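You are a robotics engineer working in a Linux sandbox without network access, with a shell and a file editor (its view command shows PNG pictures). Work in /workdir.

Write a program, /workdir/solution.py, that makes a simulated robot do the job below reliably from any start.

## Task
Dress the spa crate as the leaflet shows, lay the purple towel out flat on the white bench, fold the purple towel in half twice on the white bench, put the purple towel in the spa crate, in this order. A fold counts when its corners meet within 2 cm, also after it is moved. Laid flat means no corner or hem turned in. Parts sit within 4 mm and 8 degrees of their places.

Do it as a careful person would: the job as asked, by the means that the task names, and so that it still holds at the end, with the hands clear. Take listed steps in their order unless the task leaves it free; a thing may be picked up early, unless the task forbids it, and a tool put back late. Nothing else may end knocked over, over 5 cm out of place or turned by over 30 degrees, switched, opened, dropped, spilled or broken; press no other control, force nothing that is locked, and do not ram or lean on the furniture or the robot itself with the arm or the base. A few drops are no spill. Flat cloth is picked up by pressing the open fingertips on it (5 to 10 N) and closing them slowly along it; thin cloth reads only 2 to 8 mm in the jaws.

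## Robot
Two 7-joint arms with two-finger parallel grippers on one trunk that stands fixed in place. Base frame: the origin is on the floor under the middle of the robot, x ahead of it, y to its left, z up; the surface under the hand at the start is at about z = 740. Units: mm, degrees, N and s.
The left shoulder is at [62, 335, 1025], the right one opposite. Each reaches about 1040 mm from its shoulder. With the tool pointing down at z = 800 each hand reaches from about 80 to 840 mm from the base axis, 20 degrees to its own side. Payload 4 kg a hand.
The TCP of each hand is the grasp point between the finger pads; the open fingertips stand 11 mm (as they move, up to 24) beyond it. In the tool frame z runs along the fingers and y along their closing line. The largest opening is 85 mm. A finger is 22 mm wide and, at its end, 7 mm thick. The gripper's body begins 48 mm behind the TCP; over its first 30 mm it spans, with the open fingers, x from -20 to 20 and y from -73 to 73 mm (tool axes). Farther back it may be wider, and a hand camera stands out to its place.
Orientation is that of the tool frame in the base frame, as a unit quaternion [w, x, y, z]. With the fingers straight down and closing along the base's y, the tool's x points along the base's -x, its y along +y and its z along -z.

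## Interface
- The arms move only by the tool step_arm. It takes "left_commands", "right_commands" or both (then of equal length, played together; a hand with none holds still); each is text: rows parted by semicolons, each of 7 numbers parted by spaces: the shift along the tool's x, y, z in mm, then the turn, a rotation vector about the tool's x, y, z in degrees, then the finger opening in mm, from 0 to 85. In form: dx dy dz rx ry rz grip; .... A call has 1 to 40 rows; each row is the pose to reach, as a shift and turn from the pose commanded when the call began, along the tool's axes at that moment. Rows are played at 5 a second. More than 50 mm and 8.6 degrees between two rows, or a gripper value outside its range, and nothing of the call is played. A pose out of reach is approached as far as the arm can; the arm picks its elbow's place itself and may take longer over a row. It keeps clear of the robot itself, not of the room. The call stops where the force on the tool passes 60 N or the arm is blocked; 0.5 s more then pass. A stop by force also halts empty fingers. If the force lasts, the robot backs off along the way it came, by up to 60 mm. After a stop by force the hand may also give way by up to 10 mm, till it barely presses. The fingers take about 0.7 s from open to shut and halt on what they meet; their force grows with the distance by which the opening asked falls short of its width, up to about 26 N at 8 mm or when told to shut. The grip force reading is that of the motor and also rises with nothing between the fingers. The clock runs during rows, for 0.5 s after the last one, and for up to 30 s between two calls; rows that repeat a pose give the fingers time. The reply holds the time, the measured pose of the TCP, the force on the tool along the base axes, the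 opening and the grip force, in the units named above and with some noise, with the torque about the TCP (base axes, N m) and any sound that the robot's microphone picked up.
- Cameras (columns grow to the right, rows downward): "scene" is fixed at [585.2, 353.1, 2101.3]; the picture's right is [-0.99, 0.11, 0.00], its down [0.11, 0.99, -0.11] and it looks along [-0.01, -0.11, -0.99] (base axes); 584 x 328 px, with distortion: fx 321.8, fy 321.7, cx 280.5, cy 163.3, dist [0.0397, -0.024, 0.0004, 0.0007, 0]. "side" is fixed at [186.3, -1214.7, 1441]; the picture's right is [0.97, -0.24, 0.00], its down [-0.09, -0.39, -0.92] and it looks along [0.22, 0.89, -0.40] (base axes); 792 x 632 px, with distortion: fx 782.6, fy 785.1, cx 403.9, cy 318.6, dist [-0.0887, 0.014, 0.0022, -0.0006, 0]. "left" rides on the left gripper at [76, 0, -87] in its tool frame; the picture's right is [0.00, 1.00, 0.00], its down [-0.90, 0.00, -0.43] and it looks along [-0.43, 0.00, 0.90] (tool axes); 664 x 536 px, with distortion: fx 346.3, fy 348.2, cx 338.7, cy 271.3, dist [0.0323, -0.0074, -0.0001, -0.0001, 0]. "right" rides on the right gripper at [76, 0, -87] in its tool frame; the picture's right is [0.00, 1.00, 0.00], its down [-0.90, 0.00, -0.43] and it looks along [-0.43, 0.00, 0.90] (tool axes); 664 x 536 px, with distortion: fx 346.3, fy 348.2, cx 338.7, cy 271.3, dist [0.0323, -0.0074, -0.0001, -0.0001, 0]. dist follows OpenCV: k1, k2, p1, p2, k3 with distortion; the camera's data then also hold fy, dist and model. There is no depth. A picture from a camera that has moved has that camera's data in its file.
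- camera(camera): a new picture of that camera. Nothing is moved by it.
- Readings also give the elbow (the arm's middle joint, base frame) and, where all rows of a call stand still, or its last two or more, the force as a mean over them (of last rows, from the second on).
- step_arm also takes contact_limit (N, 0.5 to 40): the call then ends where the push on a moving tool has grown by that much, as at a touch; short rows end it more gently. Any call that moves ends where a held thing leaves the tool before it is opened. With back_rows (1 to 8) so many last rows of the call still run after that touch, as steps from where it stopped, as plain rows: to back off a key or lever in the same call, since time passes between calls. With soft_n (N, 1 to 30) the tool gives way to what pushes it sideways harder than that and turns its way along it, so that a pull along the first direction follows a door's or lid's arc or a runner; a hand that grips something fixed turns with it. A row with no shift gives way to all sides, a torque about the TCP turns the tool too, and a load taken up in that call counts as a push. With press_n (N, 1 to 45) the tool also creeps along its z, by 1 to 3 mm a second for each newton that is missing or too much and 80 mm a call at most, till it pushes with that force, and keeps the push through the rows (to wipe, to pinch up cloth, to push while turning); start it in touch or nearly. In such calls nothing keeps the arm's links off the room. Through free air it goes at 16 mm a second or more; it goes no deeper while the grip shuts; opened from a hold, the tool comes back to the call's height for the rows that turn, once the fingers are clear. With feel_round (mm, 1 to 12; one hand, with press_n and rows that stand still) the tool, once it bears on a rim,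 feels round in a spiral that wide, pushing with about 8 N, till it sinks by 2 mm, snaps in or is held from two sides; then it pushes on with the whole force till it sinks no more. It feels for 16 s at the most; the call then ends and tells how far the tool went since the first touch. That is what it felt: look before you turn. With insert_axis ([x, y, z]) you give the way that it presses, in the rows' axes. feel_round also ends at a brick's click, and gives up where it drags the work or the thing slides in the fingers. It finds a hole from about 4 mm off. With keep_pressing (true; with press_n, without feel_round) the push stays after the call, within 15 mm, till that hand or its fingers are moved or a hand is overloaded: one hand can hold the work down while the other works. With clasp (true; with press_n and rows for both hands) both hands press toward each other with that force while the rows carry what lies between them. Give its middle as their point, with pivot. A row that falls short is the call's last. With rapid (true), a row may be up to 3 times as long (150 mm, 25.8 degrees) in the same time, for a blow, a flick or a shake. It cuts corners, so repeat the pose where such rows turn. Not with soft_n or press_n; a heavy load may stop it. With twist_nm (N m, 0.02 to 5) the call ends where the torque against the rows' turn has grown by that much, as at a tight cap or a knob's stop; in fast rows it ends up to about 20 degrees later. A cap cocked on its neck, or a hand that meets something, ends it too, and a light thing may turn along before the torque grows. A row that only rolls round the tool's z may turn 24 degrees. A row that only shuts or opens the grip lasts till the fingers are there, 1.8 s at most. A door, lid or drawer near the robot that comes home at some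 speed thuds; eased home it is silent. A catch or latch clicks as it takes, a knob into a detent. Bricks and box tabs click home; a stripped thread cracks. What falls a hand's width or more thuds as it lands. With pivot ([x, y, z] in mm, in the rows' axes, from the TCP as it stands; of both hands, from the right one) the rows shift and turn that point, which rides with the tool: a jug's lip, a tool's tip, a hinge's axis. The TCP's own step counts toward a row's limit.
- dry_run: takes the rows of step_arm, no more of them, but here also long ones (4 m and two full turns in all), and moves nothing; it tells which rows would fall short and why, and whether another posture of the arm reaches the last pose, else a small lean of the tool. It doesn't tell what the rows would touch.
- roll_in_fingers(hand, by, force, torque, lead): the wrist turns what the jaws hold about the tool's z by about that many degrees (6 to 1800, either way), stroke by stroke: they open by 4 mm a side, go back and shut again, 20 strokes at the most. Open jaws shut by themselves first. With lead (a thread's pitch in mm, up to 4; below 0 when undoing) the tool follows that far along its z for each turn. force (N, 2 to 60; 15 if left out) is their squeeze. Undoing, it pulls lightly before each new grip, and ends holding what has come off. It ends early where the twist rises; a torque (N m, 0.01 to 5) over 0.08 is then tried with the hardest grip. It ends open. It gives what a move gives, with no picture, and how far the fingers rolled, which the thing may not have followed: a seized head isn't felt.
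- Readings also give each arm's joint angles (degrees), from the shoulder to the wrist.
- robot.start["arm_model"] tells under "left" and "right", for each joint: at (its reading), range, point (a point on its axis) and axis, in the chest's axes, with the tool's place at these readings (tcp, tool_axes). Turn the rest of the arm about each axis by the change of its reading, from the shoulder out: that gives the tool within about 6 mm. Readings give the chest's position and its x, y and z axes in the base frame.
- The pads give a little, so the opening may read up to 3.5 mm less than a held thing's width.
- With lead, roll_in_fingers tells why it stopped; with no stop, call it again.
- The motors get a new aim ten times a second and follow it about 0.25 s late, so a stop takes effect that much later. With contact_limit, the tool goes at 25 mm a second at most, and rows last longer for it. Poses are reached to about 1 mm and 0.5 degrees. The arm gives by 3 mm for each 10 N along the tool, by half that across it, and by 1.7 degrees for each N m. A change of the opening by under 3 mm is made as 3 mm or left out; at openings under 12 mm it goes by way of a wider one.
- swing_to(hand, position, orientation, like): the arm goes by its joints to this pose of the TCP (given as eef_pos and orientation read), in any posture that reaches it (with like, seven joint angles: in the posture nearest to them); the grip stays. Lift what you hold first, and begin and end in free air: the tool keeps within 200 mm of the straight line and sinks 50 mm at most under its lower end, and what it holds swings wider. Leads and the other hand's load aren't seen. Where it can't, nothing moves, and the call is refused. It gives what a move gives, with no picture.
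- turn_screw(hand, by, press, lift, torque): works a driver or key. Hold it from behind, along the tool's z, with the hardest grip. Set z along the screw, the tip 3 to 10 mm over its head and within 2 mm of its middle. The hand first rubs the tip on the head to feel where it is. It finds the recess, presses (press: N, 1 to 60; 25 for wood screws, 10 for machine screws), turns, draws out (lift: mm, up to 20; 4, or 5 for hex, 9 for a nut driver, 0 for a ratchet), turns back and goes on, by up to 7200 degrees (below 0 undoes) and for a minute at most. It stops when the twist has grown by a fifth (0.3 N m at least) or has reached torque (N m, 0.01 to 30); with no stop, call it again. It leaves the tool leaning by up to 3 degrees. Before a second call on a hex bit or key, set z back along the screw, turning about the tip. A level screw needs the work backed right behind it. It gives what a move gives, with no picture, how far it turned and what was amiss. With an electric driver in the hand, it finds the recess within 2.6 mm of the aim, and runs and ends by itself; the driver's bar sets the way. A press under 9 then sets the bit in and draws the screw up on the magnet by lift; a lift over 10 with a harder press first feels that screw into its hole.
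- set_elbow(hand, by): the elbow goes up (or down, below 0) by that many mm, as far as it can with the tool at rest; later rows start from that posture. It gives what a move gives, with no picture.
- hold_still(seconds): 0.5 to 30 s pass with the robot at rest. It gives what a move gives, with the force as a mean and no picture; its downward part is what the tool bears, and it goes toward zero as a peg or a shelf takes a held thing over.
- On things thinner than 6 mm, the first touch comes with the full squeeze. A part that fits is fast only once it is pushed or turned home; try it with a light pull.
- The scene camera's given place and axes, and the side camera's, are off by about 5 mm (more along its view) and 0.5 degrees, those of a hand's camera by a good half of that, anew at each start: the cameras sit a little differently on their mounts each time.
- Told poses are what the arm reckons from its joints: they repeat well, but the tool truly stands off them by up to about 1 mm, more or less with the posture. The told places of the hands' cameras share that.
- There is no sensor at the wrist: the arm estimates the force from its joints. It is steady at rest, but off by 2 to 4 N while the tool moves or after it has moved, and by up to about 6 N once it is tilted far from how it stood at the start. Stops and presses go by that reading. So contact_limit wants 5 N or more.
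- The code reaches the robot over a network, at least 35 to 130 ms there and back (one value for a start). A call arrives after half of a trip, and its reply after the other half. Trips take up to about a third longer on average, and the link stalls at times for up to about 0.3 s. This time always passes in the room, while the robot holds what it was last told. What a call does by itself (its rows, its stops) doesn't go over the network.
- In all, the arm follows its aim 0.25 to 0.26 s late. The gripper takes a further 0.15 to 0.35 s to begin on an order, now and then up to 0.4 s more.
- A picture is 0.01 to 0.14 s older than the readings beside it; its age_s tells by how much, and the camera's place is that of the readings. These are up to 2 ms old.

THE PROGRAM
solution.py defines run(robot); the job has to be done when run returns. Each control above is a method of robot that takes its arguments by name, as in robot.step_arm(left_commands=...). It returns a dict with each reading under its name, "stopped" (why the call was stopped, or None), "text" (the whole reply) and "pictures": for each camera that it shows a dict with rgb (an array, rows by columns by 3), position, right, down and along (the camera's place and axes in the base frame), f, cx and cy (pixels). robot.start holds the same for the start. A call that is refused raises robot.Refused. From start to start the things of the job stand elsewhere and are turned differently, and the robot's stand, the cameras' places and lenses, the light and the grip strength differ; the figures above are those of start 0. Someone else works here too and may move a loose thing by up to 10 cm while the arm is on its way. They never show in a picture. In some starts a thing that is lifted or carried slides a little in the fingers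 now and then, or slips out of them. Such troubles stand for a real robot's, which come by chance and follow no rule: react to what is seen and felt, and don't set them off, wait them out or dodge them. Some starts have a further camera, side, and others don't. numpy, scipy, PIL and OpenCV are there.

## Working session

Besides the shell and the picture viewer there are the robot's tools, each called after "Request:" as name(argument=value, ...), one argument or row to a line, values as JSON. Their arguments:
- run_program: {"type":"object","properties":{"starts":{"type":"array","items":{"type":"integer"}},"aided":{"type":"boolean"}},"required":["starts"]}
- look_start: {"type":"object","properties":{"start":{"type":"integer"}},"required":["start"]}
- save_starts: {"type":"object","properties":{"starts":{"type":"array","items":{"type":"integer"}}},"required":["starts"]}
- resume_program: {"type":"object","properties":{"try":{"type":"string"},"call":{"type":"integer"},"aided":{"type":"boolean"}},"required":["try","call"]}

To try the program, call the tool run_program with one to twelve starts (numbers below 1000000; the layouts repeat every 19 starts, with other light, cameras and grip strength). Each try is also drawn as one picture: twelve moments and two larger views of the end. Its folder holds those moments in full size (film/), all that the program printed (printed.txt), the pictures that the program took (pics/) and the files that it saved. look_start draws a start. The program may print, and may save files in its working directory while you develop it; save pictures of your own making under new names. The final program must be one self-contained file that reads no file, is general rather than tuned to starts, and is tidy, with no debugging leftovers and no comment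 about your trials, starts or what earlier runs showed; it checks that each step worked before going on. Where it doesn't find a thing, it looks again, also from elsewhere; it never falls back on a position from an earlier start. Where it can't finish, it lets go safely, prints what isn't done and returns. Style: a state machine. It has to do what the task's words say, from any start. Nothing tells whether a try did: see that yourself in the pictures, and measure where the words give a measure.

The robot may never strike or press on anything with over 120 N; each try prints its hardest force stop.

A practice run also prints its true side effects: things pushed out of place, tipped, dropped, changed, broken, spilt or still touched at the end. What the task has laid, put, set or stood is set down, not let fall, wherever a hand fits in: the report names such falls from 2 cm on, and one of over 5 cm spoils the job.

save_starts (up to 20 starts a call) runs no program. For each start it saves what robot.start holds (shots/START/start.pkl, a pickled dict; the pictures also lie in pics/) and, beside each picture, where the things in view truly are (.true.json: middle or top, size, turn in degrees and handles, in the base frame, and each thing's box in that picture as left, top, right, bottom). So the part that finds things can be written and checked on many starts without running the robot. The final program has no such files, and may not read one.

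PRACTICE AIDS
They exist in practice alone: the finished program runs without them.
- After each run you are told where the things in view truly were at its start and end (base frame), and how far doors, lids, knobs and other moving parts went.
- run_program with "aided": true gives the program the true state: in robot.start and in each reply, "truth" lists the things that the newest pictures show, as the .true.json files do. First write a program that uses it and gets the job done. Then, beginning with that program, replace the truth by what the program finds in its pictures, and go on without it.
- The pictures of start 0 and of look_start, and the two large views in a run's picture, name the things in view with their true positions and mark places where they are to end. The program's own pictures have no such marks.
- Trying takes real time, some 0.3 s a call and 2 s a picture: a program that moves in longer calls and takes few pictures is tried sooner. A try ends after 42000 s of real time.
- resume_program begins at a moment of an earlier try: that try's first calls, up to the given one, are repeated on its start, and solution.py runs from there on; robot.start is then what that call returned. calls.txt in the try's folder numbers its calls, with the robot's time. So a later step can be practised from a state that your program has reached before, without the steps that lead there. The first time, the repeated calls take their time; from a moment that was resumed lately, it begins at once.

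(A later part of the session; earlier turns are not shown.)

```bash
cd /workdir; cat src/e_towel.py; cat src/f_rig.py
```

```text
# ---------------------------------------------------------------- the towel as it shows

LONG, SHORT = 418.0, 273.0
DIAGONAL = np.hypot(LONG, SHORT)
CLOTH_Z = BENCH_Z + 3
BITE = 37.0


@dataclass
class Tip:
    """A corner of an outline: its place, the ways in which the outline leaves it, and how much of its point is missing."""
    place: np.ndarray
    arms: np.ndarray
    blunt: float

    @property
    def angle(self):
        return angle_between(*self.arms)

    @property
    def inward(self):
        return unit(self.arms.sum(0))

    @property
    def flaw(self):
        """Below 1 for the clean right angle of a corner that lies flat."""
        return max(abs(self.angle - 90) / 20, self.blunt / 7)

    def arm(self, way):
        return self.arms[np.argmax(self.arms @ way)]


class Outline:
    """What all the views agree on of the towel's outline at a height."""

    def __init__(self, views, z=CLOTH_Z):
        self.views, self.area, self.tips, self.whole = views, 0.0, [], False
        coarse = Grid((150, -450), (1000, 820), 5.0)
        mask, _ = self.draw(coarse, views, z)
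        if mask.sum() < 20:
            return
        grid = Grid(coarse.xy[mask].min(0) - 20, coarse.xy[mask].max(0) + 20, 1.0)
        mask, seen = self.draw(grid, views, z)
        self.grid, self.depth = grid, ndimage.distance_transform_edt(mask) - ndimage.distance_transform_edt(~mask)
        rim = max(cv2.findContours(mask.astype(np.uint8), cv2.RETR_EXTERNAL, cv2.CHAIN_APPROX_NONE)[0], key=len)[:, 0, ::-1]
        length = np.cumsum(norm(rim - np.roll(rim, 1, 0)))
        marks = np.arange(0.0, length[-1])
        cut = np.interp(marks, length, ndimage.binary_dilation(~seen, iterations=4)[tuple(rim.T)]) > 0
        rim = grid.place(np.stack([np.interp(marks, length, column) for column in rim.T], -1))
        self.rim = np.column_stack([rim, np.full(len(rim), BENCH_Z)])
        self.area, self.middle, self.whole = float(mask.sum()), at(grid.xy[mask].mean(0), BENCH_Z), cut.mean() < 0.004
        ahead, behind = (np.roll(self.rim, k, 0) - self.rim for k in (-28, 28))
        angle = angle_between(ahead, behind)
        angle[sample(mask, grid.index(self.rim + (ahead + behind) / 4)[:, ::-1]) < 0.5] = 180
        sharpest = (angle < 135) & (angle == ndimage.minimum_filter1d(angle, 45, mode="wrap"))
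        sharpest &= ~ndimage.maximum_filter1d(cut, 50, mode="wrap")
        self.tips = [self.tip_at(k) for k in np.flatnonzero(sharpest & ~np.roll(sharpest, 1))]

    @staticmethod
    def draw(grid, views, z):
        shown = np.array([grid.draw(view, ~view.hidden, z) > 0.9 for view in views])
        purple = np.array([grid.draw(view, view.mask("purple"), z) > 0.5 for view in views])
        return largest(ndimage.binary_opening((purple | ~shown).all(0) & shown.any(0))), shown.any(0)

    def tip_at(self, index):
        middles, arms = [], []
        for side in (1, -1):
            points = self.rim[(index + side * np.arange(7, 40)) % len(self.rim)]
            way = np.linalg.svd(points - points.mean(0))[2][0]
            middles.append(points.mean(0))
            arms.append(way * np.sign(way @ (points[-1] - points[0])))
        along = np.linalg.lstsq(np.array([arms[0], -arms[1]]).T, middles[1] - middles[0], rcond=None)[0][0]
        point = middles[0] + along * arms[0]
        blunt = norm(self.rim - point).min()
        return Tip(point if blunt < 4 else self.rim[index], np.array(arms), blunt)

    def mismatch(self, view, place):
        """The share of the surroundings of a place in which a later view shows otherwise."""
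        grid = Grid(place[:2] - 45, place[:2] + 45, 2.0)
        depth = sample(self.depth, self.grid.index(grid.xy)[..., ::-1], -20)
        clear = (grid.draw(view, ~view.hidden, CLOTH_Z) > 0.9) & ((depth > 6) | (depth < -14))
        wrong = (grid.draw(view, view.mask("purple"), CLOTH_Z) > 0.5) != (depth > 0)
        return max(wrong[part].sum() / (part.sum() + 30) for part in (clear & (depth > 0), clear & (depth < 0)))

    def tip_near(self, place, within):
        tip = min(self.tips, key=lambda tip: norm((tip.place - place)[:2]), default=None)
        return tip if tip and norm((tip.place - place)[:2]) < within else None

    @cached_property
    def box(self):
        """The smallest box round it: its frame, with y along the longer side and x away from the robot, and its size."""
        middle, size, angle = cv2.minAreaRect(self.rim[:, :2].astype(np.float32))
        return Pose(at(middle, BENCH_Z), turn(UP, wrap(angle + 90 * (size[0] > size[1]), 180))), np.sort(size)

    def corners(self):
        """The tips in the box's corners: near right, near left, far right, far left; None if one is missing."""
        frame, size = self.box
        tips = [self.tip_near(frame.apply(at(np.multiply(way, size) / 2, 0)), 60) for way in product((-1, 1), (-1, 1))]
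        return tips if all(tips) else None

    def is_flat(self):
        """Whether the whole towel shows, with four clean corners."""
        tips = self.corners()
        if not tips or self.area < 0.975 * LONG * SHORT or max(tip.flaw for tip in tips) > 1:
            return False
        sides = [(0, 1, LONG), (2, 3, LONG), (0, 2, SHORT), (1, 3, SHORT)]
        return all(norm(tips[i].place - tips[j].place) > 0.96 * length for i, j, length in sides)

    def is_folded(self, folds):
        """Whether it has the shape of the towel after so many folds."""
        size = self.box[1]
        return bool(self.corners()) and size[0] < 175 and (390 < size[1] < 450 if folds == 1 else 190 < size[1] < 260)

    def hem_hidden(self, start, end):
        """The share of the way between two tips along which no edge can be followed in the pictures."""
        way = unit(end - start)
        along, across = np.arange(25.0, norm(end - start) - 25, 2.5), np.arange(-44.0, 45)
        points = start + along[:, None, None] * way + across[:, None] * np.cross(UP, way) + 6 * UP
        strips = [sample(view.tones["light"], view.project(points)) for view in self.views]
        steps = np.max([np.abs(ndimage.gaussian_filter(strip, (1.5, 1), order=(0, 1))) for strip in strips], axis=0)
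        missed = ends = np.where(np.abs(across) < 16, 0, np.inf)
        for row in steps:
            missed = ndimage.minimum_filter1d(missed, 3) + (row < 0.025)
        return (missed + ends).min() / len(steps)

    def long_edge(self):
        """The two tips most likely to be the ends of a long hem that lies on top, and the doubt about them (below 2: little)."""
        best = (None, np.inf)
        for pair in combinations(self.tips, 2):
            way = pair[1].place - pair[0].place
            if not LONG - 70 < norm(way) < LONG + 30:
                continue
            ends = sorted(min(max(tip.flaw, angle_between(tip.arm(side * way), side * way) / 20), 2.2 + (tip.angle > 100))
                          for tip, side in zip(pair, (1, -1)))
            doubt = ends[0] + 0.4 * ends[1] + max(norm(way) - LONG - 6, (LONG - norm(way)) / 2.5, 0) / 12
            doubt += 6 * max(self.hem_hidden(pair[0].place, pair[1].place) - 0.05, 0)
            best = min(best, (pair, doubt), key=lambda option: option[1])
        return best


def lowest_point(views, guess):
    """Where the lines of sight to the lowest part of a hanging towel meet; None if a view doesn't show it."""
    rays = [view.rays(np.argwhere(largest(ndimage.binary_opening(view.mask("purple"))))[:, ::-1]) for view in views]
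    if min(map(len, rays)) < 300:
        return None
    for _ in range(3):
        across = []
        for view, lines in zip(views, rays):
            facing = unit(at(guess - view.pose.p, 0))
            points = lines * ((guess - view.pose.p) @ facing / np.maximum(lines @ facing, 0.05))[:, None]
            line = unit(points[points[:, 2] < points[:, 2].min() + 4].mean(0))
            across.append(np.eye(3) - np.outer(line, line))
        guess = np.linalg.solve(np.sum(across, 0), sum(part @ view.pose.p for part, view in zip(across, views)))
    return guess


# ---------------------------------------------------------------- handling cloth

def finger_pose(point, axes, opening=0.0):
    """The tool's pose with the middle of the fingertips over the point and their lowest edge at its height."""
    drop = 11 * np.abs(axes[..., 2, 0]) + (opening / 2 + 5) * np.abs(axes[..., 2, 1])
    return Pose(point + drop[..., None] * UP - tip_reach(opening) * axes[..., 2], axes)


def cloth_axes(side, lean, swing):
    """As tool_axes; then the fingertips are swung along a level vector, by its length in degrees."""
    return from_rotvec(np.cross(swing, UP)) @ tool_axes(side, lean)


def comfort(arm, tools, opening, solids):
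    """Zero for poses that the arm reaches with ease and with room to spare, else less."""
    room = clearance(tools, opening, solids)
    return 2 * np.minimum(arm.ease(tools) - 16, 0) + 1.5 * np.minimum(room - 14, 0) + 10 * np.minimum(room - 4, 0)


def carry_pose(arm, solids, point, side, swing=0 * UP, opening=0.0, like=None):
    """The pose that holds cloth at a point, leaning no more than reach and room ask for, and its merit."""
    lean, roll = np.array(list(product(np.arange(-30.0, 66, 5), np.arange(-30.0, 31, 5)))).T
    axes = cloth_axes(side, lean, swing + roll[:, None] * heading(side + 90))
    tools = finger_pose(point, axes)
    merit = comfort(arm, tools, opening, solids) - 0.12 * np.abs(lean) - 0.2 * np.abs(roll)
    if like:
        merit -= 0.1 * angle_between(axes[..., 2], like.R[:, 2])
    return tools[merit.argmax()], merit.max()


@dataclass
class Pinch:
    """One finger presses on the spot; the other comes in from outside the cloth's edge."""
    spot: np.ndarray
    outward: np.ndarray
    opening: float
    side: float
    axes: np.ndarray
    merit: float

    def tool(self, opening):
        return finger_pose(self.spot + self.outward * opening / 2, self.axes, opening)


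PINCH_LEANS = np.arange(-25.0, 51, 5)


def pinch_merits(arm, solids, tools, opening):
    """For tool poses with the leans of a pinch along their last dimension."""
    return comfort(arm, tools, opening, solids) - 0.25 * np.abs(PINCH_LEANS)


def plan_pinch(arm, solids, spot, outward, opening, roll=0.0, turns=(0,), later=()):
    """The best pinch, given the places (point, outward way) to which it will be carried."""
    options = []
    for twist, flank in product(turns, (90, -90)):
        way = turn(UP, twist) @ outward
        side = bearing(way) + flank
        axes = cloth_axes(side, PINCH_LEANS, -roll * way)
        tools = finger_pose(spot + way * opening / 2, axes, opening)
        wrist = arm.solve(tools)[0][:, 6]
        merit = np.minimum(pinch_merits(arm, solids, tools, opening), pinch_merits(arm, solids, tools.moved(75 * UP), opening))
        merit -= 0.3 * abs(twist) + 0.02 * np.abs(wrist)
        for point, onward in later:
            merit += 0.5 * carry_pose(arm, solids, point, bearing(onward) + flank)[1]
            merit -= np.maximum(np.abs(wrist - arm.sign[6] * wrap(bearing(onward) - bearing(way))) - 155, 0)
        options.append(Pinch(spot, way, opening, side, axes[merit.argmax()], merit.max()))
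    return max(options, key=lambda pinch: pinch.merit)


def lay_path(depth):
    """How far behind their last place and how high the hands pass as they trail a hanging cloth out on the bench."""
    return np.array([(depth + 95, depth + 25), (depth + 25, depth - 15), (depth - 35, depth - 50), (45, 30), (0, 5)])


def plan_lay(arms, scene, corners):
    """Where to lay a cloth down, so that it lies free and the hands get at its corners.

    Gives a frame with its y along the held line, toward the left hand, and its x into the cloth.
    The corners are given in that frame: near right, far right, far left, near left."""
    depth, along = np.vstack([np.linspace(a, b, 5)[:-1] for a, b in zip(corners, np.roll(corners, -1, 0))]).T
    path, things = lay_path(depth.max()), scene.things()
    shape = np.vstack([np.stack([back + np.maximum(depth - height, 0), along, np.maximum(height - depth, 0)], -1)
                       for back, height in path[[1, 2, 4]]])
    x, y, yaw = np.array(list(product(np.arange(235.0, 520, 14), np.arange(430.0, 660, 7), np.arange(-63.0, 31, 7)))).T
    frames = Pose(np.stack([x, y, np.full(len(x), BENCH_Z)], -1), turn(UP, yaw))
    lying = frames.apply(shape[shape[:, 2] < 10])
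    margin = np.minimum(lying[..., 0] - 220, 780 - lying[..., 1]).min(1)
    frames, margin = frames[margin > 0], margin[margin > 0]
    hands = frames.apply([(path[0, 0], side * along.max(), path[0, 1] + up) for side in (-1, 1) for up in (0, 100)])
    room = np.min([np.minimum(solid.distance(frames.apply(shape)).min(1) - 12, solid.distance(hands).min(1) - 60)
                   for solid in things], axis=0)
    reach = norm((hands[:, 0] - arms["right"].shoulder)[:, :2])
    merit = sum(np.minimum(3 * gap, 0.3 * np.minimum(gap, 40) + 25) for gap in (room, margin))
    merit -= 0.15 * np.maximum(reach - 900, 0) + 0.25 * np.abs(frames.yaw)
    best = np.argsort(-merit)[:300]
    frames, merit = frames[best], merit[best]
    for hand, corner, flanks in (("right", corners[0], [90]), ("right", corners[1], [90]), ("left", corners[3], [90, -90])):
        spots = frames.apply([at(corner + 30 * unit(corners.mean(0) - corner), 0)])
        tools = [finger_pose(spots, tool_axes(frames.yaw[:, None] + flank, PINCH_LEANS), 38) for flank in flanks]
        merit += np.max([pinch_merits(arms[hand], [*SURROUNDINGS, *things], tool, 38) for tool in tools], axis=(0, 2))
    return frames[merit.argmax()]


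# ---------------------------------------------------------------- moving

PARKS = {"left": Pose((430, 540, 1100), tool_axes(10, 12)), "right": Pose((440, -370, 1100), tool_axes(15, 12))}


class Rig:
    """The robot's controls in terms of poses in the base frame."""

    def __init__(self, robot):
        self.robot = robot
        self.reading = dict(robot.start)
        chest = np.array(robot.start["chest position"], float)
        self.arms = {hand: Arm(robot.start["arm_model"][hand], chest) for hand in HANDS}
        self.grip = {hand: min(85.0, self.opening(hand)) for hand in HANDS}
        self.mount = {hand: Pose() for hand in HANDS}
        self.fell_short = False

    def pose(self, hand):
        w, x, y, z = self.reading[hand + "_orientation"]
        return Pose(self.reading[hand + "_eef_pos"], Rotation.from_quat([x, y, z, w]).as_matrix())

    def opening(self, hand):
        return self.reading[hand + "_opening"]

    def force(self, hand):
        return np.array(self.reading[hand + "_force"], float)

    def joints(self, hand):
        return np.array(self.reading[hand + "_joint angles"], float)

    def swivel(self, hand):
        angles = np.arange(-120.0, 121.0, 3.0)
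        elbows = [self.arms[hand].solve(self.pose(hand), angle)[2] for angle in angles]
        return angles[np.argmin(norm(np.array(elbows) - self.reading[hand + "_elbow"]))]

    def look(self, camera):
        picture = self.robot.camera(camera=camera)["pictures"][camera]
        if camera not in HANDS:
            return View(picture)
        return View(picture, self.mount[camera], self.pose(camera), self.opening(camera))

    def note(self, reply):
        self.reading.update(reply)
        return reply["stopped"]

    def play(self, rows, **options):
        """Plays {hand: [(pose, opening), ...]}; gives the reason of a stop, or None."""
        count = max(len(track) for track in rows.values())
        origin = {hand: self.pose(hand) for hand in rows}
        for first in range(0, count, 40):
            commands = {}
            for hand, track in rows.items():
                track = (track + track[-1:] * count)[first:min(count, first + 40)]
                back = origin[hand].inv()
                steps = [(back @ pose, grip) for pose, grip in track]
                commands[hand + "_commands"] = "; ".join(
                    " ".join("%.2f" % v for v in (*step.p, *rotvec(step.R), grip)) for step, grip in steps)
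                origin[hand], self.grip[hand] = track[-1]
            stopped = self.note(self.robot.step_arm(**commands, **options))
            self.fell_short = "out of reach" in self.reading["text"]
            if stopped or self.fell_short:
                return stopped or "out of reach"
        return None

    def track(self, hand, poses, grip=None, step=45.0, swing=8.0, start=None):
        """Rows that lead through the poses, each of at most `step` mm and `swing` degrees."""
        grip = self.grip[hand] if grip is None else grip
        rows, last = [], start or self.pose(hand)
        for pose in poses:
            count = int(np.ceil(max(norm(pose.p - last.p) / step, norm(rotvec(last.R.T @ pose.R)) / swing, 1e-6)))
            rows += [(between(last, pose, k / count), grip) for k in range(1, count + 1)]
            last = pose
        return rows

    def move(self, hand, *poses, grip=None, step=45.0, swing=8.0, rest=0, **options):
        rows = self.track(hand, poses, grip, step, swing)
        return self.play({hand: rows + rows[-1:] * rest}, **options)

    def together(self, paths, step=25.0, **options):
        """Leads the hands through {hand: [pose, ...]}, so that they reach their poses at the same times."""
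        rows, last = {hand: [] for hand in paths}, {hand: self.pose(hand) for hand in paths}
        for leg in zip(*paths.values()):
            count = max(len(self.track(hand, [pose], step=step, start=last[hand])) for hand, pose in zip(paths, leg))
            for hand, pose in zip(paths, leg):
                rows[hand] += [(between(last[hand], pose, k / count), self.grip[hand]) for k in range(1, count + 1)]
                last[hand] = pose
        return self.play(rows, **options)

    def shift(self, hand, by, **options):
        return self.move(hand, self.pose(hand).moved(by), **options)

    def set_grip(self, hand, grip, rows=1, **options):
        """Takes the fingers to an opening, evenly over so many rows."""
        here = self.pose(hand)
        widths = np.linspace(min(85.0, self.opening(hand)), grip, rows + 1)[1:]
        return self.play({hand: [(here, max(0.0, width)) for width in widths]}, **options)

    def sweep(self, hand, start, goal, solids):
        """Poses from start to goal, by the roll and the detour that keep the joints free and the hand clear."""
        arm, axis = self.arms[hand], np.cross(start.R[:, 2], goal.R[:, 2])
        lean = unit(axis) * angle_between(start.R[:, 2], goal.R[:, 2])
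        roll = rotvec((from_rotvec(lean) @ start.R).T @ goal.R)[2]
        middle = (start.p + goal.p) / 2
        outward = unit(at(middle - arm.shoulder, 0))
        inward = (at(arm.shoulder + 520 * outward, middle[2]) - middle) * 0.7
        upright = np.cross(unit(start.R[:, 2] + goal.R[:, 2]), unit(0.4 * outward - UP)) * 57
        options = []
        for whole, bulge, swing in product((roll, roll - 360 * np.sign(roll)), (0 * UP, inward), (0 * UP, upright)):
            count = int(np.ceil(max((norm(goal.p - start.p) + 2 * norm(bulge)) / 45,
                                    (np.hypot(norm(lean), whole) + 2 * norm(swing)) / 8, 1e-6)))
            share = np.linspace(0, 1, count + 1)[:, None]
            arc = np.sin(np.pi * share)
            path = Pose(start.p + share * (goal.p - start.p) + arc * bulge,
                        from_rotvec(arc * swing) @ from_rotvec(share * lean) @ start.R @ from_rotvec(share * whole * UP))
            last = np.unwrap(arm.solve(path)[0][:, 6], period=360)
            last += 360 * np.round((self.joints(hand)[6] - last[0]) / 360)
            ease = np.minimum(arm.ease(path), 160 - np.abs(last))[count // 6:]
            room = clearance(path, self.grip[hand], solids)
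            options.append((min(ease.min(), 14) + 3 * min(room.min(), 15) - 0.15 * count, path))
        path = max(options, key=lambda option: option[0])[1]
        return [path[k] for k in range(1, len(path.p))]

    def route(self, hand, goal, height, solids, grip=None, step=45.0):
        """Rows up to a height, across and down to the goal."""
        here = self.pose(hand)
        start, end = here.at_height(max(here.p[2], height)), goal.at_height(max(goal.p[2], height))
        poses = [start] * int(start.p[2] > here.p[2] + 1) + self.sweep(hand, start, end, solids)
        return self.track(hand, poses + [goal] * int(end.p[2] > goal.p[2] + 1), grip, step + 0.1, 8.1)

    def swing(self, hand, goal):
        """Goes by the joints into the usual posture, elbow up; tells whether it did."""
        x, y, z, w = Rotation.from_matrix(goal.R).as_quat().tolist()
        try:
            return not self.note(self.robot.swing_to(hand=hand, position=goal.p.tolist(), orientation=[w, x, y, z],
                                                     like=self.arms[hand].solve(goal)[0].tolist()))
        except self.robot.Refused:
            return False

    def travel(self, goals, height, solids, grip=None, step=45.0):
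        """Takes each hand to its goal over everything lower than the height; tells whether they got there."""
        for hand in goals:
            if abs(self.swivel(hand)) > 30 and self.pose(hand).p[2] > CLEAR_Z:
                self.note(self.robot.set_elbow(hand=hand, by=200))
        stopped = self.play({hand: self.route(hand, goal, height, solids, grip, step) for hand, goal in goals.items()})
        if self.fell_short:
            for hand, goal in goals.items():
                if not self.is_at(hand, goal):
                    self.move(hand, self.pose(hand).at_height(max(self.pose(hand).p[2], 1020)))
                    self.swing(hand, PARKS[hand])
                    stopped = self.play({hand: self.route(hand, goal, height, solids, grip, step)})
        return (not stopped or self.fell_short) and all(self.is_at(hand, goal) for hand, goal in goals.items())

    def is_at(self, hand, goal):
        miss = goal.inv() @ self.pose(hand)
        return norm(miss.p) < 6 and norm(rotvec(miss.R)) < 3
```

```bash
cd /workdir; cat src/g_dress.py; cat src/x_dbg.py; cat exp.py; cat src/x_ids.py
```

```text
# ---------------------------------------------------------------- the job: looking round

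class GiveUp(Exception):
    """A step has failed too often."""


class Lookout:
    """Keeps the scene up to date with the hands' cameras."""

    def __init__(self, robot):
        self.rig, self.scene, self.tries = Rig(robot), Scene(), Counter()

    def count(self, what, limit):
        self.tries[what] += 1
        if self.tries[what] > limit:
            raise GiveUp("%s failed %d times" % (what, limit))

    def park(self, *hands):
        goals = {hand: PARKS[hand] for hand in hands if not self.rig.is_at(hand, PARKS[hand])}
        if goals:
            self.rig.travel(goals, 1000, self.scene.solids())

    def go(self, hand, goal, height=CLEAR_Z + 35, **options):
        """Takes one hand to a pose, with the other out of its way."""
        self.park(*set(HANDS) - {hand})
        return self.rig.travel({hand: goal}, height, self.scene.solids(), **options)

    def view(self, hand, target, distance, slant, unlike=(), rolled=False, grip=85):
        goal = plan_view(self.rig.arms[hand], self.scene, target, distance, slant, self.rig.pose(hand),
                         [] if rolled else [view.pose.p for view in unlike], [view.tool for view in unlike] * rolled)
        self.go(hand, goal, grip=grip)
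        return self.rig.look(hand)

    def barred(self, view):
        """The pixels where no part is to be sought: off the bench, on the leaflet's drawings, on the crate's label."""
        barred = view.hidden | ~view.cover(box_corners((198, -400, BENCH_Z), (978, 780, BENCH_Z + 70)))
        barred |= view.cover(self.scene.leaflet.apply(on_leaflet([(-215, 15), (215, 15), (215, 300), (-215, 300)])))
        return barred

    def covers(self, view, held=()):
        """The pixels where the crate may be hidden."""
        solids = [solid for part in PARTS if self.scene.place_of(part) for solid in part_solids(part, self.scene.place_of(part))]
        return np.any([view.hidden] + [view.cover(solid.corners(), 2) for solid in [*solids, *held]], axis=0)

    def find_crate(self, views):
        crate, score = locate(views, CRATE_MARKS, np.arange(0.0, 360, 4))
        if score > 1.4:
            self.scene.crate = crate
        return score > 1.4

    def follow_crate(self, view, held=()):
        """Fits the crate to a view, where it stood or else wherever it now shows; tells whether it fits."""
        known = self.scene.crate
        for anew in (False, True):
            if not anew or self.find_crate([view, self.rig.look("scene")]):
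                crate, _, agreed, shown = fit_crate([view], self.scene.crate, covers=[self.covers(view, held)])
                if agreed > max(45, 0.7 * shown):
                    self.scene.crate = crate
                    return True
        self.scene.crate = known
        return False

    def watch_crate(self, hand, held=lambda: (), grip=85):
        """Looks at the whole crate until its edges fit; gives that view."""
        views = []
        for _ in range(5):
            views.append(self.view(hand, self.scene.crate.p, 370, 10, views[-2:], rolled=True, grip=grip))
            if self.follow_crate(views[-1], held()):
                return views[-1]
        raise GiveUp("the crate's edges don't show")

    def calibrate(self, hand):
        """Finds how the hand's camera sits on its mount, from three views of the crate with the wrist rolled."""
        views = []
        for _ in range(8):
            views = views[-2:] + [self.view(hand, self.scene.crate.p, 400, 16, views[-2:], rolled=True)]
            self.find_crate(views[-1:])
            crate, mount, agreed, shown = fit_crate(views, self.scene.crate, calibrate=True)
            if len(views) == 3 and agreed > max(200, 0.75 * shown):
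                self.scene.crate, self.rig.mount[hand] = crate, mount
                for view in views:
                    view.pose = view.told @ mount
                return views
        raise GiveUp("the crate's edges don't show")

    def find_parts(self, views):
        """Notes the loose parts that the views show, and gives those that two of them agree on."""
        barred, sure = [self.barred(view) for view in views], []
        for part in (part for part in PARTS if part not in self.scene.seated):
            patches = [patch for patch in map(Patch.find, views, [part] * len(views), barred) if patch]
            patches.sort(key=lambda patch: -patch.area * (1.2 - patch.cut.mean()))
            patches = [patch for patch in patches if norm(patch.place - patches[0].place) < 90][:3]
            if len(patches) > 1 or patches and part not in self.scene.loose:
                pose, fits = pose_part(part, patches)
                if len(patches) > 1 and fits:
                    sure.append(part)
                if part in sure or part not in self.scene.loose:
                    self.scene.loose[part] = pose
        return sure

    def find_fixtures(self, views):
        """Notes the leaflet, the board and the towel's heap, to keep clear of them."""
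        scene, grid = self.scene, Grid((200, -400), (980, 780), 5.0)
        scene.leaflet = locate(views, LEAFLET_MARKS, np.arange(-135.0, -44, 3))[0]
        scene.board = locate(views, BOARD_MARKS, np.arange(-180.0, 0, 3))[0]
        heap = np.sum([grid.draw(view, view.mask("purple"), BENCH_Z + 20) for view in views], 0) > 0.6
        if heap.any():
            middle, size, angle = cv2.minAreaRect(grid.xy[largest(heap)].astype(np.float32))
            scene.towel = Solid(Pose(at(middle, BENCH_Z + 30), turn(UP, angle)), (size[0] / 2, size[1] / 2, 35))


# ---------------------------------------------------------------- the job: dressing the crate

class Dresser(Lookout):
    """The states that dress the crate. Each state gives the next."""

    def survey(self):
        rig = self.rig
        rig.play({hand: rig.track(hand, [rig.pose(hand).at_height(max(rig.pose(hand).p[2], 1100))], 85) for hand in HANDS})
        self.park(*HANDS)
        for hand in HANDS:
            rig.swing(hand, PARKS[hand])
        views = [rig.look(camera) for camera in ("scene", *HANDS)]
        self.find_fixtures(views)
        while not self.find_crate(views):
            self.count("finding the crate", 3)
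            views.append(self.view("right", at((550, 100), BENCH_Z), 550, 20, views[3:]))
        views += self.calibrate("left")
        near = self.calibrate("right")
        for _ in range(2):
            near.append(self.view("right", at((560, -150), BENCH_Z), 520, 36, near[3:]))
        self.find_fixtures(views[:1] + views[-3:] + near)
        self.find_parts(near)
        return self.choose_part

    def choose_part(self):
        self.part = next((part for part in PARTS if part not in self.scene.seated), None)
        return self.inspect if self.part else self.check_crate

    def search(self):
        """Looks the bench over, piece by piece, for a part that is not where it was."""
        self.count("finding the " + self.part.name, 6)
        last = self.scene.loose.pop(self.part, self.rig.pose("right")).p
        places = lattice((400, 720), (-200, 120, 440), BENCH_Z)
        for place in [at(np.clip(last[:2], (350, -280), (800, 600)), BENCH_Z), *places[np.argsort(norm(places - last))]]:
            hand, views = "left" if place[1] > 250 else "right", []
            for _ in range(2):
                views.append(self.view(hand, place, 480, 34, views))
            self.find_parts(views)
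            if self.part in self.scene.loose:
                return self.inspect
        raise GiveUp("the %s is nowhere to be seen" % self.part.name)

    def inspect(self):
        """Looks at the part from two sides, or more."""
        if self.part not in self.scene.loose:
            return self.search
        views = []
        for _ in range(4):
            place = self.scene.loose[self.part].p
            views.append(self.view("left" if place[1] > 250 else "right", place, 310, 38, views[-3:]))
            if len(views) > 1 and self.part in self.find_parts(views[-3:]):
                return self.plan
        return self.search

    def plan(self):
        """Chooses a grasp that leads to the seat, or else to a better place; failing both, moves a neighbour away."""
        scene, part = self.scene, self.part
        self.count("placing the " + part.name, 10)
        given = (self.rig.arms, scene, part, scene.loose[part])
        wanted = part is next(other for other in PARTS if other not in scene.seated)
        if part is BOW:
            wanted &= min(solid.distance(scene.loose[part].p) for solid in scene.things(part)) > 40
        self.transfer = plan_seating(*given) if wanted else None
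        if not self.transfer or self.transfer.merit < 150:
            staging = plan_staging(*given)
            if not self.transfer or staging and staging.merit > self.transfer.merit + 15 * self.tries["placing the " + part.name]:
                self.transfer = staging
        if self.transfer:
            return self.take
        others = [other for other in scene.loose if other is not part and norm(scene.loose[other].p - scene.loose[part].p) < 130]
        self.part = min(others, key=lambda other: norm(scene.loose[other].p - scene.loose[part].p)
                        + 50 * self.tries["placing the " + other.name], default=part)
        return self.inspect

    def take(self):
        rig, part, transfer, hand = self.rig, self.part, self.transfer, self.transfer.hand
        pose = self.scene.loose[part]
        if not self.go(hand, (pose @ transfer.grasp).at_height(CLEAR_Z + 35), grip=85):
            return self.inspect
        seen = follow_part(part, rig.look(hand), pose, (3, 3, 0.7, 1, 1, 2))
        if not seen or norm(seen.p - pose.p) > 6:
            return self.inspect
        self.taken_from = tool = pose @ transfer.grasp
        top = max(solid.corners()[:, 2].max() for solid in part_solids(part, pose))
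        rig.move(hand, tool.at_height(min(top + 32, CLEAR_Z + 35)), grip=transfer.take_opening, step=30, rest=1)
        if rig.move(hand, tool, step=5, contact_limit=8) and rig.pose(hand).p[2] > tool.p[2] + 5:
            rig.move(hand, rig.pose(hand).at_height(CLEAR_Z + 35), step=25)
            return self.inspect
        self.in_hand = rig.pose(hand).inv() @ pose
        self.in_hand = self.in_hand.moved(-self.in_hand.p * [0, 1, 0])
        rig.set_grip(hand, transfer.width - 12, rows=3)
        self.carry_z = CLEAR_Z + norm(self.in_hand.apply(box_corners(-part.half, part.half))).max()
        self.dropped = False
        if self.holds():
            rig.move(hand, rig.pose(hand).moved(20 * UP), rig.pose(hand).at_height(self.carry_z), step=20)
        if not self.holds():
            return self.recover
        del self.scene.loose[part]
        return self.bring_to_seat if transfer.to_seat else self.set_down

    def holds(self):
        width = self.transfer.width
        least = width - (11 if self.part is BOW else 6)
        self.dropped |= "left the tool" in self.rig.reading["text"] or not least < self.rig.opening(self.transfer.hand) < width + 5
        return not self.dropped

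    def let_go(self, opening):
        rig, hand = self.rig, self.transfer.hand
        rig.set_grip(hand, opening, rows=3)
        rig.move(hand, rig.pose(hand), rig.pose(hand).moved(25 * UP), step=10)
        rig.move(hand, rig.pose(hand).at_height(max(rig.pose(hand).p[2], CLEAR_Z + 40)), step=30)

    def recover(self):
        """The part is not in the fingers: it is sought under the hand first."""
        tool = self.rig.pose(self.transfer.hand)
        self.let_go(min(85, self.rig.opening(self.transfer.hand) + 16))
        self.scene.loose[self.part] = Pose(at(tool.p, BENCH_Z + 25))
        return self.search

    def lower(self, tool):
        """Sets the part down at a tool pose and lets go."""
        rig, hand = self.rig, self.transfer.hand
        self.go(hand, tool.at_height(self.carry_z), self.carry_z, step=35)
        if self.holds():
            rig.move(hand, tool.moved(30 * UP), step=25, rest=1)
        if self.holds():
            rig.move(hand, tool, step=4, contact_limit=6)
        if not self.holds():
            return self.recover
        self.scene.loose[self.part] = rig.pose(hand) @ self.in_hand
        self.let_go(self.transfer.leave_opening)
        return self.choose_part

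    def set_down(self):
        return self.lower(self.transfer.goal @ self.in_hand.inv())

    def put_back(self):
        hand = self.transfer.hand
        self.rig.move(hand, self.rig.pose(hand).at_height(self.carry_z), step=20)
        return self.lower(self.taken_from)

    def seat_tool(self):
        return self.scene.crate @ self.transfer.goal @ self.in_hand.inv()

    def held_solids(self):
        return part_solids(self.part, self.rig.pose(self.transfer.hand) @ self.in_hand)

    def see_bow_in_hand(self, view):
        """The soft bow creeps along the fingers as they squeeze it: notes where it now sits."""
        squeeze = min(1.0, (view.opening + 0.5) / 79)
        seen = follow_part(BOW, view, view.tool @ self.in_hand, (0.05, 0.5, 2, 0.05, 0.05, 0.5), view.tool.R, squeeze)
        if seen:
            self.in_hand = Pose((view.tool.inv() @ seen).p * [1, 0, 1], self.in_hand.R)

    def crate_has_moved(self, view):
        crate, _, agreed, shown = fit_crate([view], self.scene.crate, covers=[self.covers(view, self.held_solids())])
        return shown > 70 and (agreed < 0.4 * shown or agreed > 0.75 * shown and norm(crate.p - self.scene.crate.p) > 7)

    def bring_to_seat(self):
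        """Looks at the crate with the part in hand, and goes over the seat."""
        rig, hand = self.rig, self.transfer.hand
        for _ in range(2):
            self.watch_crate(hand, self.held_solids, None)
            there = self.holds() and self.go(hand, self.seat_tool().at_height(self.carry_z), self.carry_z, step=35)
            if not self.holds():
                return self.recover
            if there and not self.crate_has_moved(rig.look(hand)):
                break
        return self.seat if there else self.put_back

    def seat(self):
        """Lowers the part into its pocket, or the bow's clip onto the wall, trying to either side if it is held up."""
        rig, hand, bow = self.rig, self.transfer.hand, self.part is BOW
        mouth = 13 if bow else INSERT_TOP - POCKET_FLOOR
        if bow:
            offsets = np.outer((0, 1, -1, 2, -2, 3, -3), 1.5 * self.scene.crate.R[:, 1])
        else:
            ways = heading(bearing(rig.pose(hand).R[:, 1]) + np.array([0, 90, 270, 0, 180, 90, 270]))
            offsets = np.array([0, 2.3, 2.3, 2.5, 2.5, 4.6, 4.6])[:, None] * ways
        rig.move(hand, self.seat_tool().at_height(self.carry_z), step=10)
        if rig.move(hand, self.seat_tool().moved((mouth + 10) * UP), step=5, contact_limit=10):
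            return self.put_back if self.holds() else self.recover
        if bow:
            self.see_bow_in_hand(rig.look(hand))
        for offset in offsets:
            tool = self.seat_tool().moved(offset)
            rig.move(hand, tool.moved((mouth + 6) * UP), step=5, rest=1)
            rig.move(hand, tool.moved(-4 * UP), step=2.5, contact_limit=14 if bow else 7)
            if not self.holds():
                return self.recover
            if rig.pose(hand).p[2] < tool.p[2] + 4:
                self.scene.seated[self.part] = self.transfer.goal
                self.let_go(self.transfer.leave_opening)
                return self.check_part
            rig.move(hand, rig.pose(hand).at_height(tool.p[2] + mouth + 6), step=5)
        return self.put_back

    def sits(self, part, views):
        """Whether the views show the part in its place."""
        pose = self.scene.place_of(part)
        patches = [patch for patch in (Patch.near(view, part, pose) for view in views) if patch]
        if part is BOW and patches:
            seen, cost = fit_patches(part, patches, pose, (3, 2, 3, 4, 4, 3))
            return cost < 45 and norm(seen.p - pose.p) < 4 and norm(rotvec(pose.R.T @ seen.R)) < 8
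        return bool(patches) and all(patch.lies_on(part, pose) for patch in patches)

    def check_part(self):
        """Sees that the part sits in its place; if not, it counts as loose again."""
        hand, part = self.transfer.hand, self.part
        views = [self.watch_crate(hand)]
        for _ in range(3):
            views.append(self.view(hand, self.scene.place_of(part).p, 280, 35, views[1:]))
            if self.sits(part, views[-2:]):
                return self.choose_part
        self.scene.loose[part] = self.scene.crate @ self.scene.seated.pop(part)
        return self.choose_part

    def check_crate(self):
        self.park(*HANDS)
        return None


import time as _time, json as _json, traceback as _tb
_LOG = open('log.txt', 'a')
np.set_printoptions(suppress=True, linewidth=200, precision=1)
def log(*a, **k):
    print(*a, file=_LOG, flush=True)
T0 = _time.time()
KNOWN = {}; LOOKS = []; CALLS = [0]
NAMES = {'jar': 'bath salts jar', 'bottle': 'citrus lotion bottle', 'candle': 'red votive candle', 'soap': 'guest soap', 'bow': 'yellow clip bow'}
def body(t):
    x = heading(t['yaw']); a = np.radians(t['tilt'])
    z = np.cos(a) * UP + np.sin(a) * heading(t['yaw'] - 90)
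    return Pose(t['centre'], np.stack([x, np.cross(z, x), z], -1))
class Spy:
    def __init__(self, robot):
        self._r = robot; self.start = robot.start; self.Refused = robot.Refused; self.learn(robot.start); self.t = 0
    def learn(self, r):
        for t in r.get('truth', []):
            if 'centre' in t: KNOWN[t['name']] = t
    def __getattr__(self, name):
        def call(**k):
            CALLS[0] += 1
            try: r = getattr(self._r, name)(**k)
            except self.Refused as e: log('    REFUSED', name, str(e)[:150]); raise
            self.learn(r); self.t = r.get('time', self.t); text = r.get('text', '')
            flags = [w for w in ('out of reach', 'leant', 'left the tool', 'heard') if w in text]
            if (r.get('stopped') or flags) and name != 'set_elbow':
                hands = [h for h in HANDS if h + '_commands' in k or k.get('hand') == h]
                log('    #%d %s' % (CALLS[0], name), (r.get('stopped') or '').replace('stopped in ', '').replace('the force on the tool changed', 'touch')[:42], flags, [l for l in text.split('\n') if 'heard' in l or 'leant' in l][:1], *[(h[0], r[h + '_eef_pos'], r[h + '_force'], r[h + '_opening']) for h in hands])
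            if name == 'swing_to' and self.t > 14: log('    #%d' % CALLS[0], name, k.get('hand'))
            return r
        return call
_look = Rig.look
def look(self, camera):
    v = _look(self, camera); v.n = CALLS[0]
    m = self.mount.get(camera, Pose())
    LOOKS.append(dict(n=v.n, camera=camera, opening=v.opening, mount=[m.p.tolist(), m.R.tolist()], truth=dict(KNOWN)))
    _json.dump(LOOKS, open('looks.json', 'w'))
    return v
Rig.look = look
def err(part, pose):
    t = KNOWN.get(NAMES[part.name])
    if not t or pose is None: return 'none' if pose is None else str(pose.p)
    B = body(t); return 'err %s dz %.0f dx %.0f' % (pose.p - B.p, angle_between(pose.R[:, 2], B.R[:, 2]), 0 if part.round else angle_between(pose.R[:, 0], B.R[:, 0]))
_follow = follow_part
def follow_part(part, view, pose, *a, **k):
    r = _follow(part, view, pose, *a, **k)
    log('    follow #%d' % view.n, part.name, 'from', err(part, pose), '->', err(part, r)); return r
_pose_part = pose_part
def pose_part(part, patches):
    r = _pose_part(part, patches); t = KNOWN.get(NAMES[part.name])
    bad = t and (norm(r[0].p - t['centre']) > 4 or angle_between(r[0].R[:, 2], body(t).R[:, 2]) > 8)
    if bad and r[1] and len(patches) > 1 or part is getattr(JOB[0], 'part', None): log('    pose', [p.view.n for p in patches], part.name, err(part, r[0]), r[1], 'BAD' if bad else '')
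    return r
_fit_crate = fit_crate
def fit_crate(views, crate, calibrate=False, covers=None):
    r = _fit_crate(views, crate, calibrate, covers); t = KNOWN.get('spa crate')
    if len(views) == 3 or (not calibrate and (r[2] < 0.75 * r[3] or r[2] < 70 or t and norm(r[0].p[:2] - t['centre'][:2]) > 2)):
        log('    crate', [v.n for v in views], 'err', (r[0].p - t['centre'])[:2] if t else r[0].p, 'share %d/%d' % r[2:], *(['mount', r[1].p] if calibrate else []))
    return r
JOB = [None]
def drive(job, state, limit=520):
    JOB[0] = job
    try:
        while state and job.rig.robot.t < limit:
            extra = ''
            if state.__name__ == 'take':
                t = job.transfer; a = job.scene.loose[job.part] @ t.grasp
                extra = '%s merit %.0f seat %s lean %.0f open %.0f hold %s %s' % (t.hand, t.merit, t.to_seat, angle_between(a.R[:, 2], -UP), t.take_opening, t.grasp.p, '' if t.to_seat else t.goal.p)
            if state.__name__ not in ('choose_part', 'plan', 'study', 'let_down'):
                log('%s #%d t=%.0f real=%.0f' % (state.__name__, CALLS[0], job.rig.robot.t, _time.time() - T0), getattr(getattr(job, 'part', None), 'name', ''), extra)
            try: state = state()
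            except Lost:
                log('  LOST at', [l.strip().split(', ', 1)[1] for l in _tb.format_exc().splitlines() if 'File' in l][1:], [job.rig.opening(h) for h in HANDS]); state = job.let_down
    except Exception:
        log(''.join(_tb.format_exc().splitlines(True)[-6:]))
def dress_report():
    c = KNOWN.get('spa crate')
    if not c: return
    C = Pose(at(c['centre'], 740), turn(UP, c['yaw']))
    for p in PARTS:
        t = KNOWN.get(NAMES[p.name])
        if t: d = (C @ p.seat()).inv() @ body(t); log('RESULT', p.name, d.p, 'tilt', t['tilt'], '' if p.round else 'yaw %.0f' % wrap(d.yaw, 360 if p is BOW else 180))

import os as _os
import re as _re
_m = _re.search(r'(\d+)_start(\d+)', _os.getcwd()); RUN, START = (int(_m.group(1)), int(_m.group(2))) if _m else (0, 1)
def tcorners():
    t = KNOWN.get('purple towel'); return np.array(t['own_corners']) if t else np.zeros((4, 3))
def tw():
    t = KNOWN.get('purple towel')
    return 'T %s open %.2f top %.0f' % (' '.join('%d,%d,%d' % (c[0], c[1], c[2] - 740) for c in t['own_corners']), t['lies_open'], t['top_z'] - 740) if t else ''
def gaps():
    k = tcorners(); return 'gaps ' + ' '.join('%d%d:%.0f' % (i, j, norm((k[i] - k[j])[:2])) for i, j in combinations(range(4), 2) if norm(k[i] - k[j]) < 90)
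def which(p):
    k = tcorners(); d = norm((k - p)[:, :2] if p[2] < 760 else k - p); return 'c%d@%.0f' % (d.argmin(), d.min())
_see = TowelHands.see_towel
def see_towel(self):
    o = _see(self); pair, d = o.long_edge()
    log('  see #%d a%.3f box %s' % (CALLS[0], o.area / LONG / SHORT, o.box[1].round()), *([] if self.folds else ['doubt %.1f' % d, [which(t.place) for t in pair or ()]]), tw(), gaps()); return o
TowelHands.see_towel = see_towel
_pinch = TowelHands.pinch
def pinch(self, pinches, **k):
    text = ['%s %s %s lean %.0f m%.0f' % (h[0], p.spot[:2].round(), which(p.spot), angle_between(p.axes[:, 2], -UP), p.merit) for h, p in pinches.items()]; self.pressed = None
    try: _pinch(self, pinches, **k)
    finally: log('  pinch #%d' % CALLS[0], text, self.pressed, [self.rig.opening(h) for h in pinches])
TowelHands.pinch = pinch
_mis = Outline.mismatch
def mismatch(self, view, place):
    m = _mis(self, view, place)
    if m > 0.1: log('    mismatch #%d %.2f' % (view.n, m))
    return m
Outline.mismatch = mismatch
_lowest = lowest_point
def lowest_point(views, top):
    r = _lowest(views, top); k = tcorners(); k = k[k[:, 2].argmin()]; log('    lowest #%d' % CALLS[0], k, 'err', None if r is None else (r - k).round()); return r
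_release = TowelHands.release
def release(self, ways, *a, **k):
    log('  release #%d' % CALLS[0], [(h[0], self.held_point(h).round(), self.rig.opening(h), self.rig.force(h).round()) for h in ways]); _release(self, ways, *a, **k)
TowelHands.release = release
_plan_lay = plan_lay
def plan_lay(*a):
    f = _plan_lay(*a); log('  lay at', f.p[:2], '%.0f' % f.yaw); return f
class Job(Dresser, Folder): pass
def towel_only(job):
    def start():
        job.survey(); sc = job.scene
        job.towel_place, sc.towel, sc.loose = sc.towel.pose.p, None, {}
        sc.seated = {p: p.seat() for p in PARTS}
        return job.study
    return start
def fold1(job, stations, rel, swing=10):
    rig, (frame, _), tips = job.rig, job.outline.box, job.outline.corners()
    ahead, left = frame.R.T[:2]; k0 = tcorners()
    def show(tag):
        rig.look('left'); k = frame.inv().apply(tcorners()); log('  ', tag, ' '.join('%d,%d,%d' % tuple(c) for c in k), [(frame.inv().apply(job.held_point(h)).round(), rig.opening(h), round(rig.force(h)[2])) for h in HANDS])
    near, far, pinches, goals = dict(zip(HANDS, tips[1::-1])), dict(zip(HANDS, tips[:1:-1])), {}, {}
    for hand, side in zip(HANDS, (1, -1)):
        spot = near[hand].place + 24 * near[hand].arm(-side * left) + BITE * near[hand].arm(ahead)
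        goals[hand] = far[hand].place + 24 * far[hand].arm(-side * left) + BITE * far[hand].arm(-ahead)
        pinches[hand] = plan_pinch(rig.arms[hand], job.obstacles(), spot, -ahead, BITE + 11, later=[(goals[hand], -ahead)])
    show('flat'); job.pinch(pinches); show('pinched')
    for part in stations:
        job.carry({hand: [(pinch.spot + share * (goals[hand] - pinch.spot) + height * UP, pinch.side, -sw * ahead) for share, height, sw in part] for hand, pinch in pinches.items()}, 18); show(part[-1])
    rig.look('right')
    for g in rel:
        rig.play({h: [(rig.pose(h), g)] * 3 for h in HANDS}); show(g)
    rig.play({h: [(rig.pose(h).moved(z * UP + min(z, 20) * ahead), g) for z in (5, 10, 20, 35, 55, 80)] for h in HANDS}); show('up')
def run(robot):
    log(_os.getcwd(), sorted(robot.start), _time.ctime())
    job = resume(robot); job.see_towel()
    fold1(job, [[(0.04, 25, 0), (0.5, 100, 0)], [(0.75, 75, 5), (0.95, 38, 10)], [(1, 17, 10)]], (16, 48))
    log(_time.ctime())
LAYOUTS = {0: [465.0, 143.0], 1: [498.0, 94.0], 2: [526.0, 110.0], 3: [651.0, 79.0], 4: [501.0, 67.0], 5: [538.0, 99.0], 6: [567.0, 72.0], 7: [532.0, 115.0], 8: [499.0, 97.0], 9: [583.0, 104.0], 10: [634.0, 65.0], 11: [596.0, 105.0], 12: [474.0, 116.0], 13: [438.0, 106.0], 14: [576.0, 109.0], 15: [540.0, 124.0], 16: [514.0, 129.0], 17: [592.0, 72.0], 18: [646.0, 136.0]}
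def layout_of(rig):
    c = truth_of(rig, "spa crate")["centre"][:2]
    return min(LAYOUTS, key=lambda s: norm(np.array(LAYOUTS[s]) - c))
```

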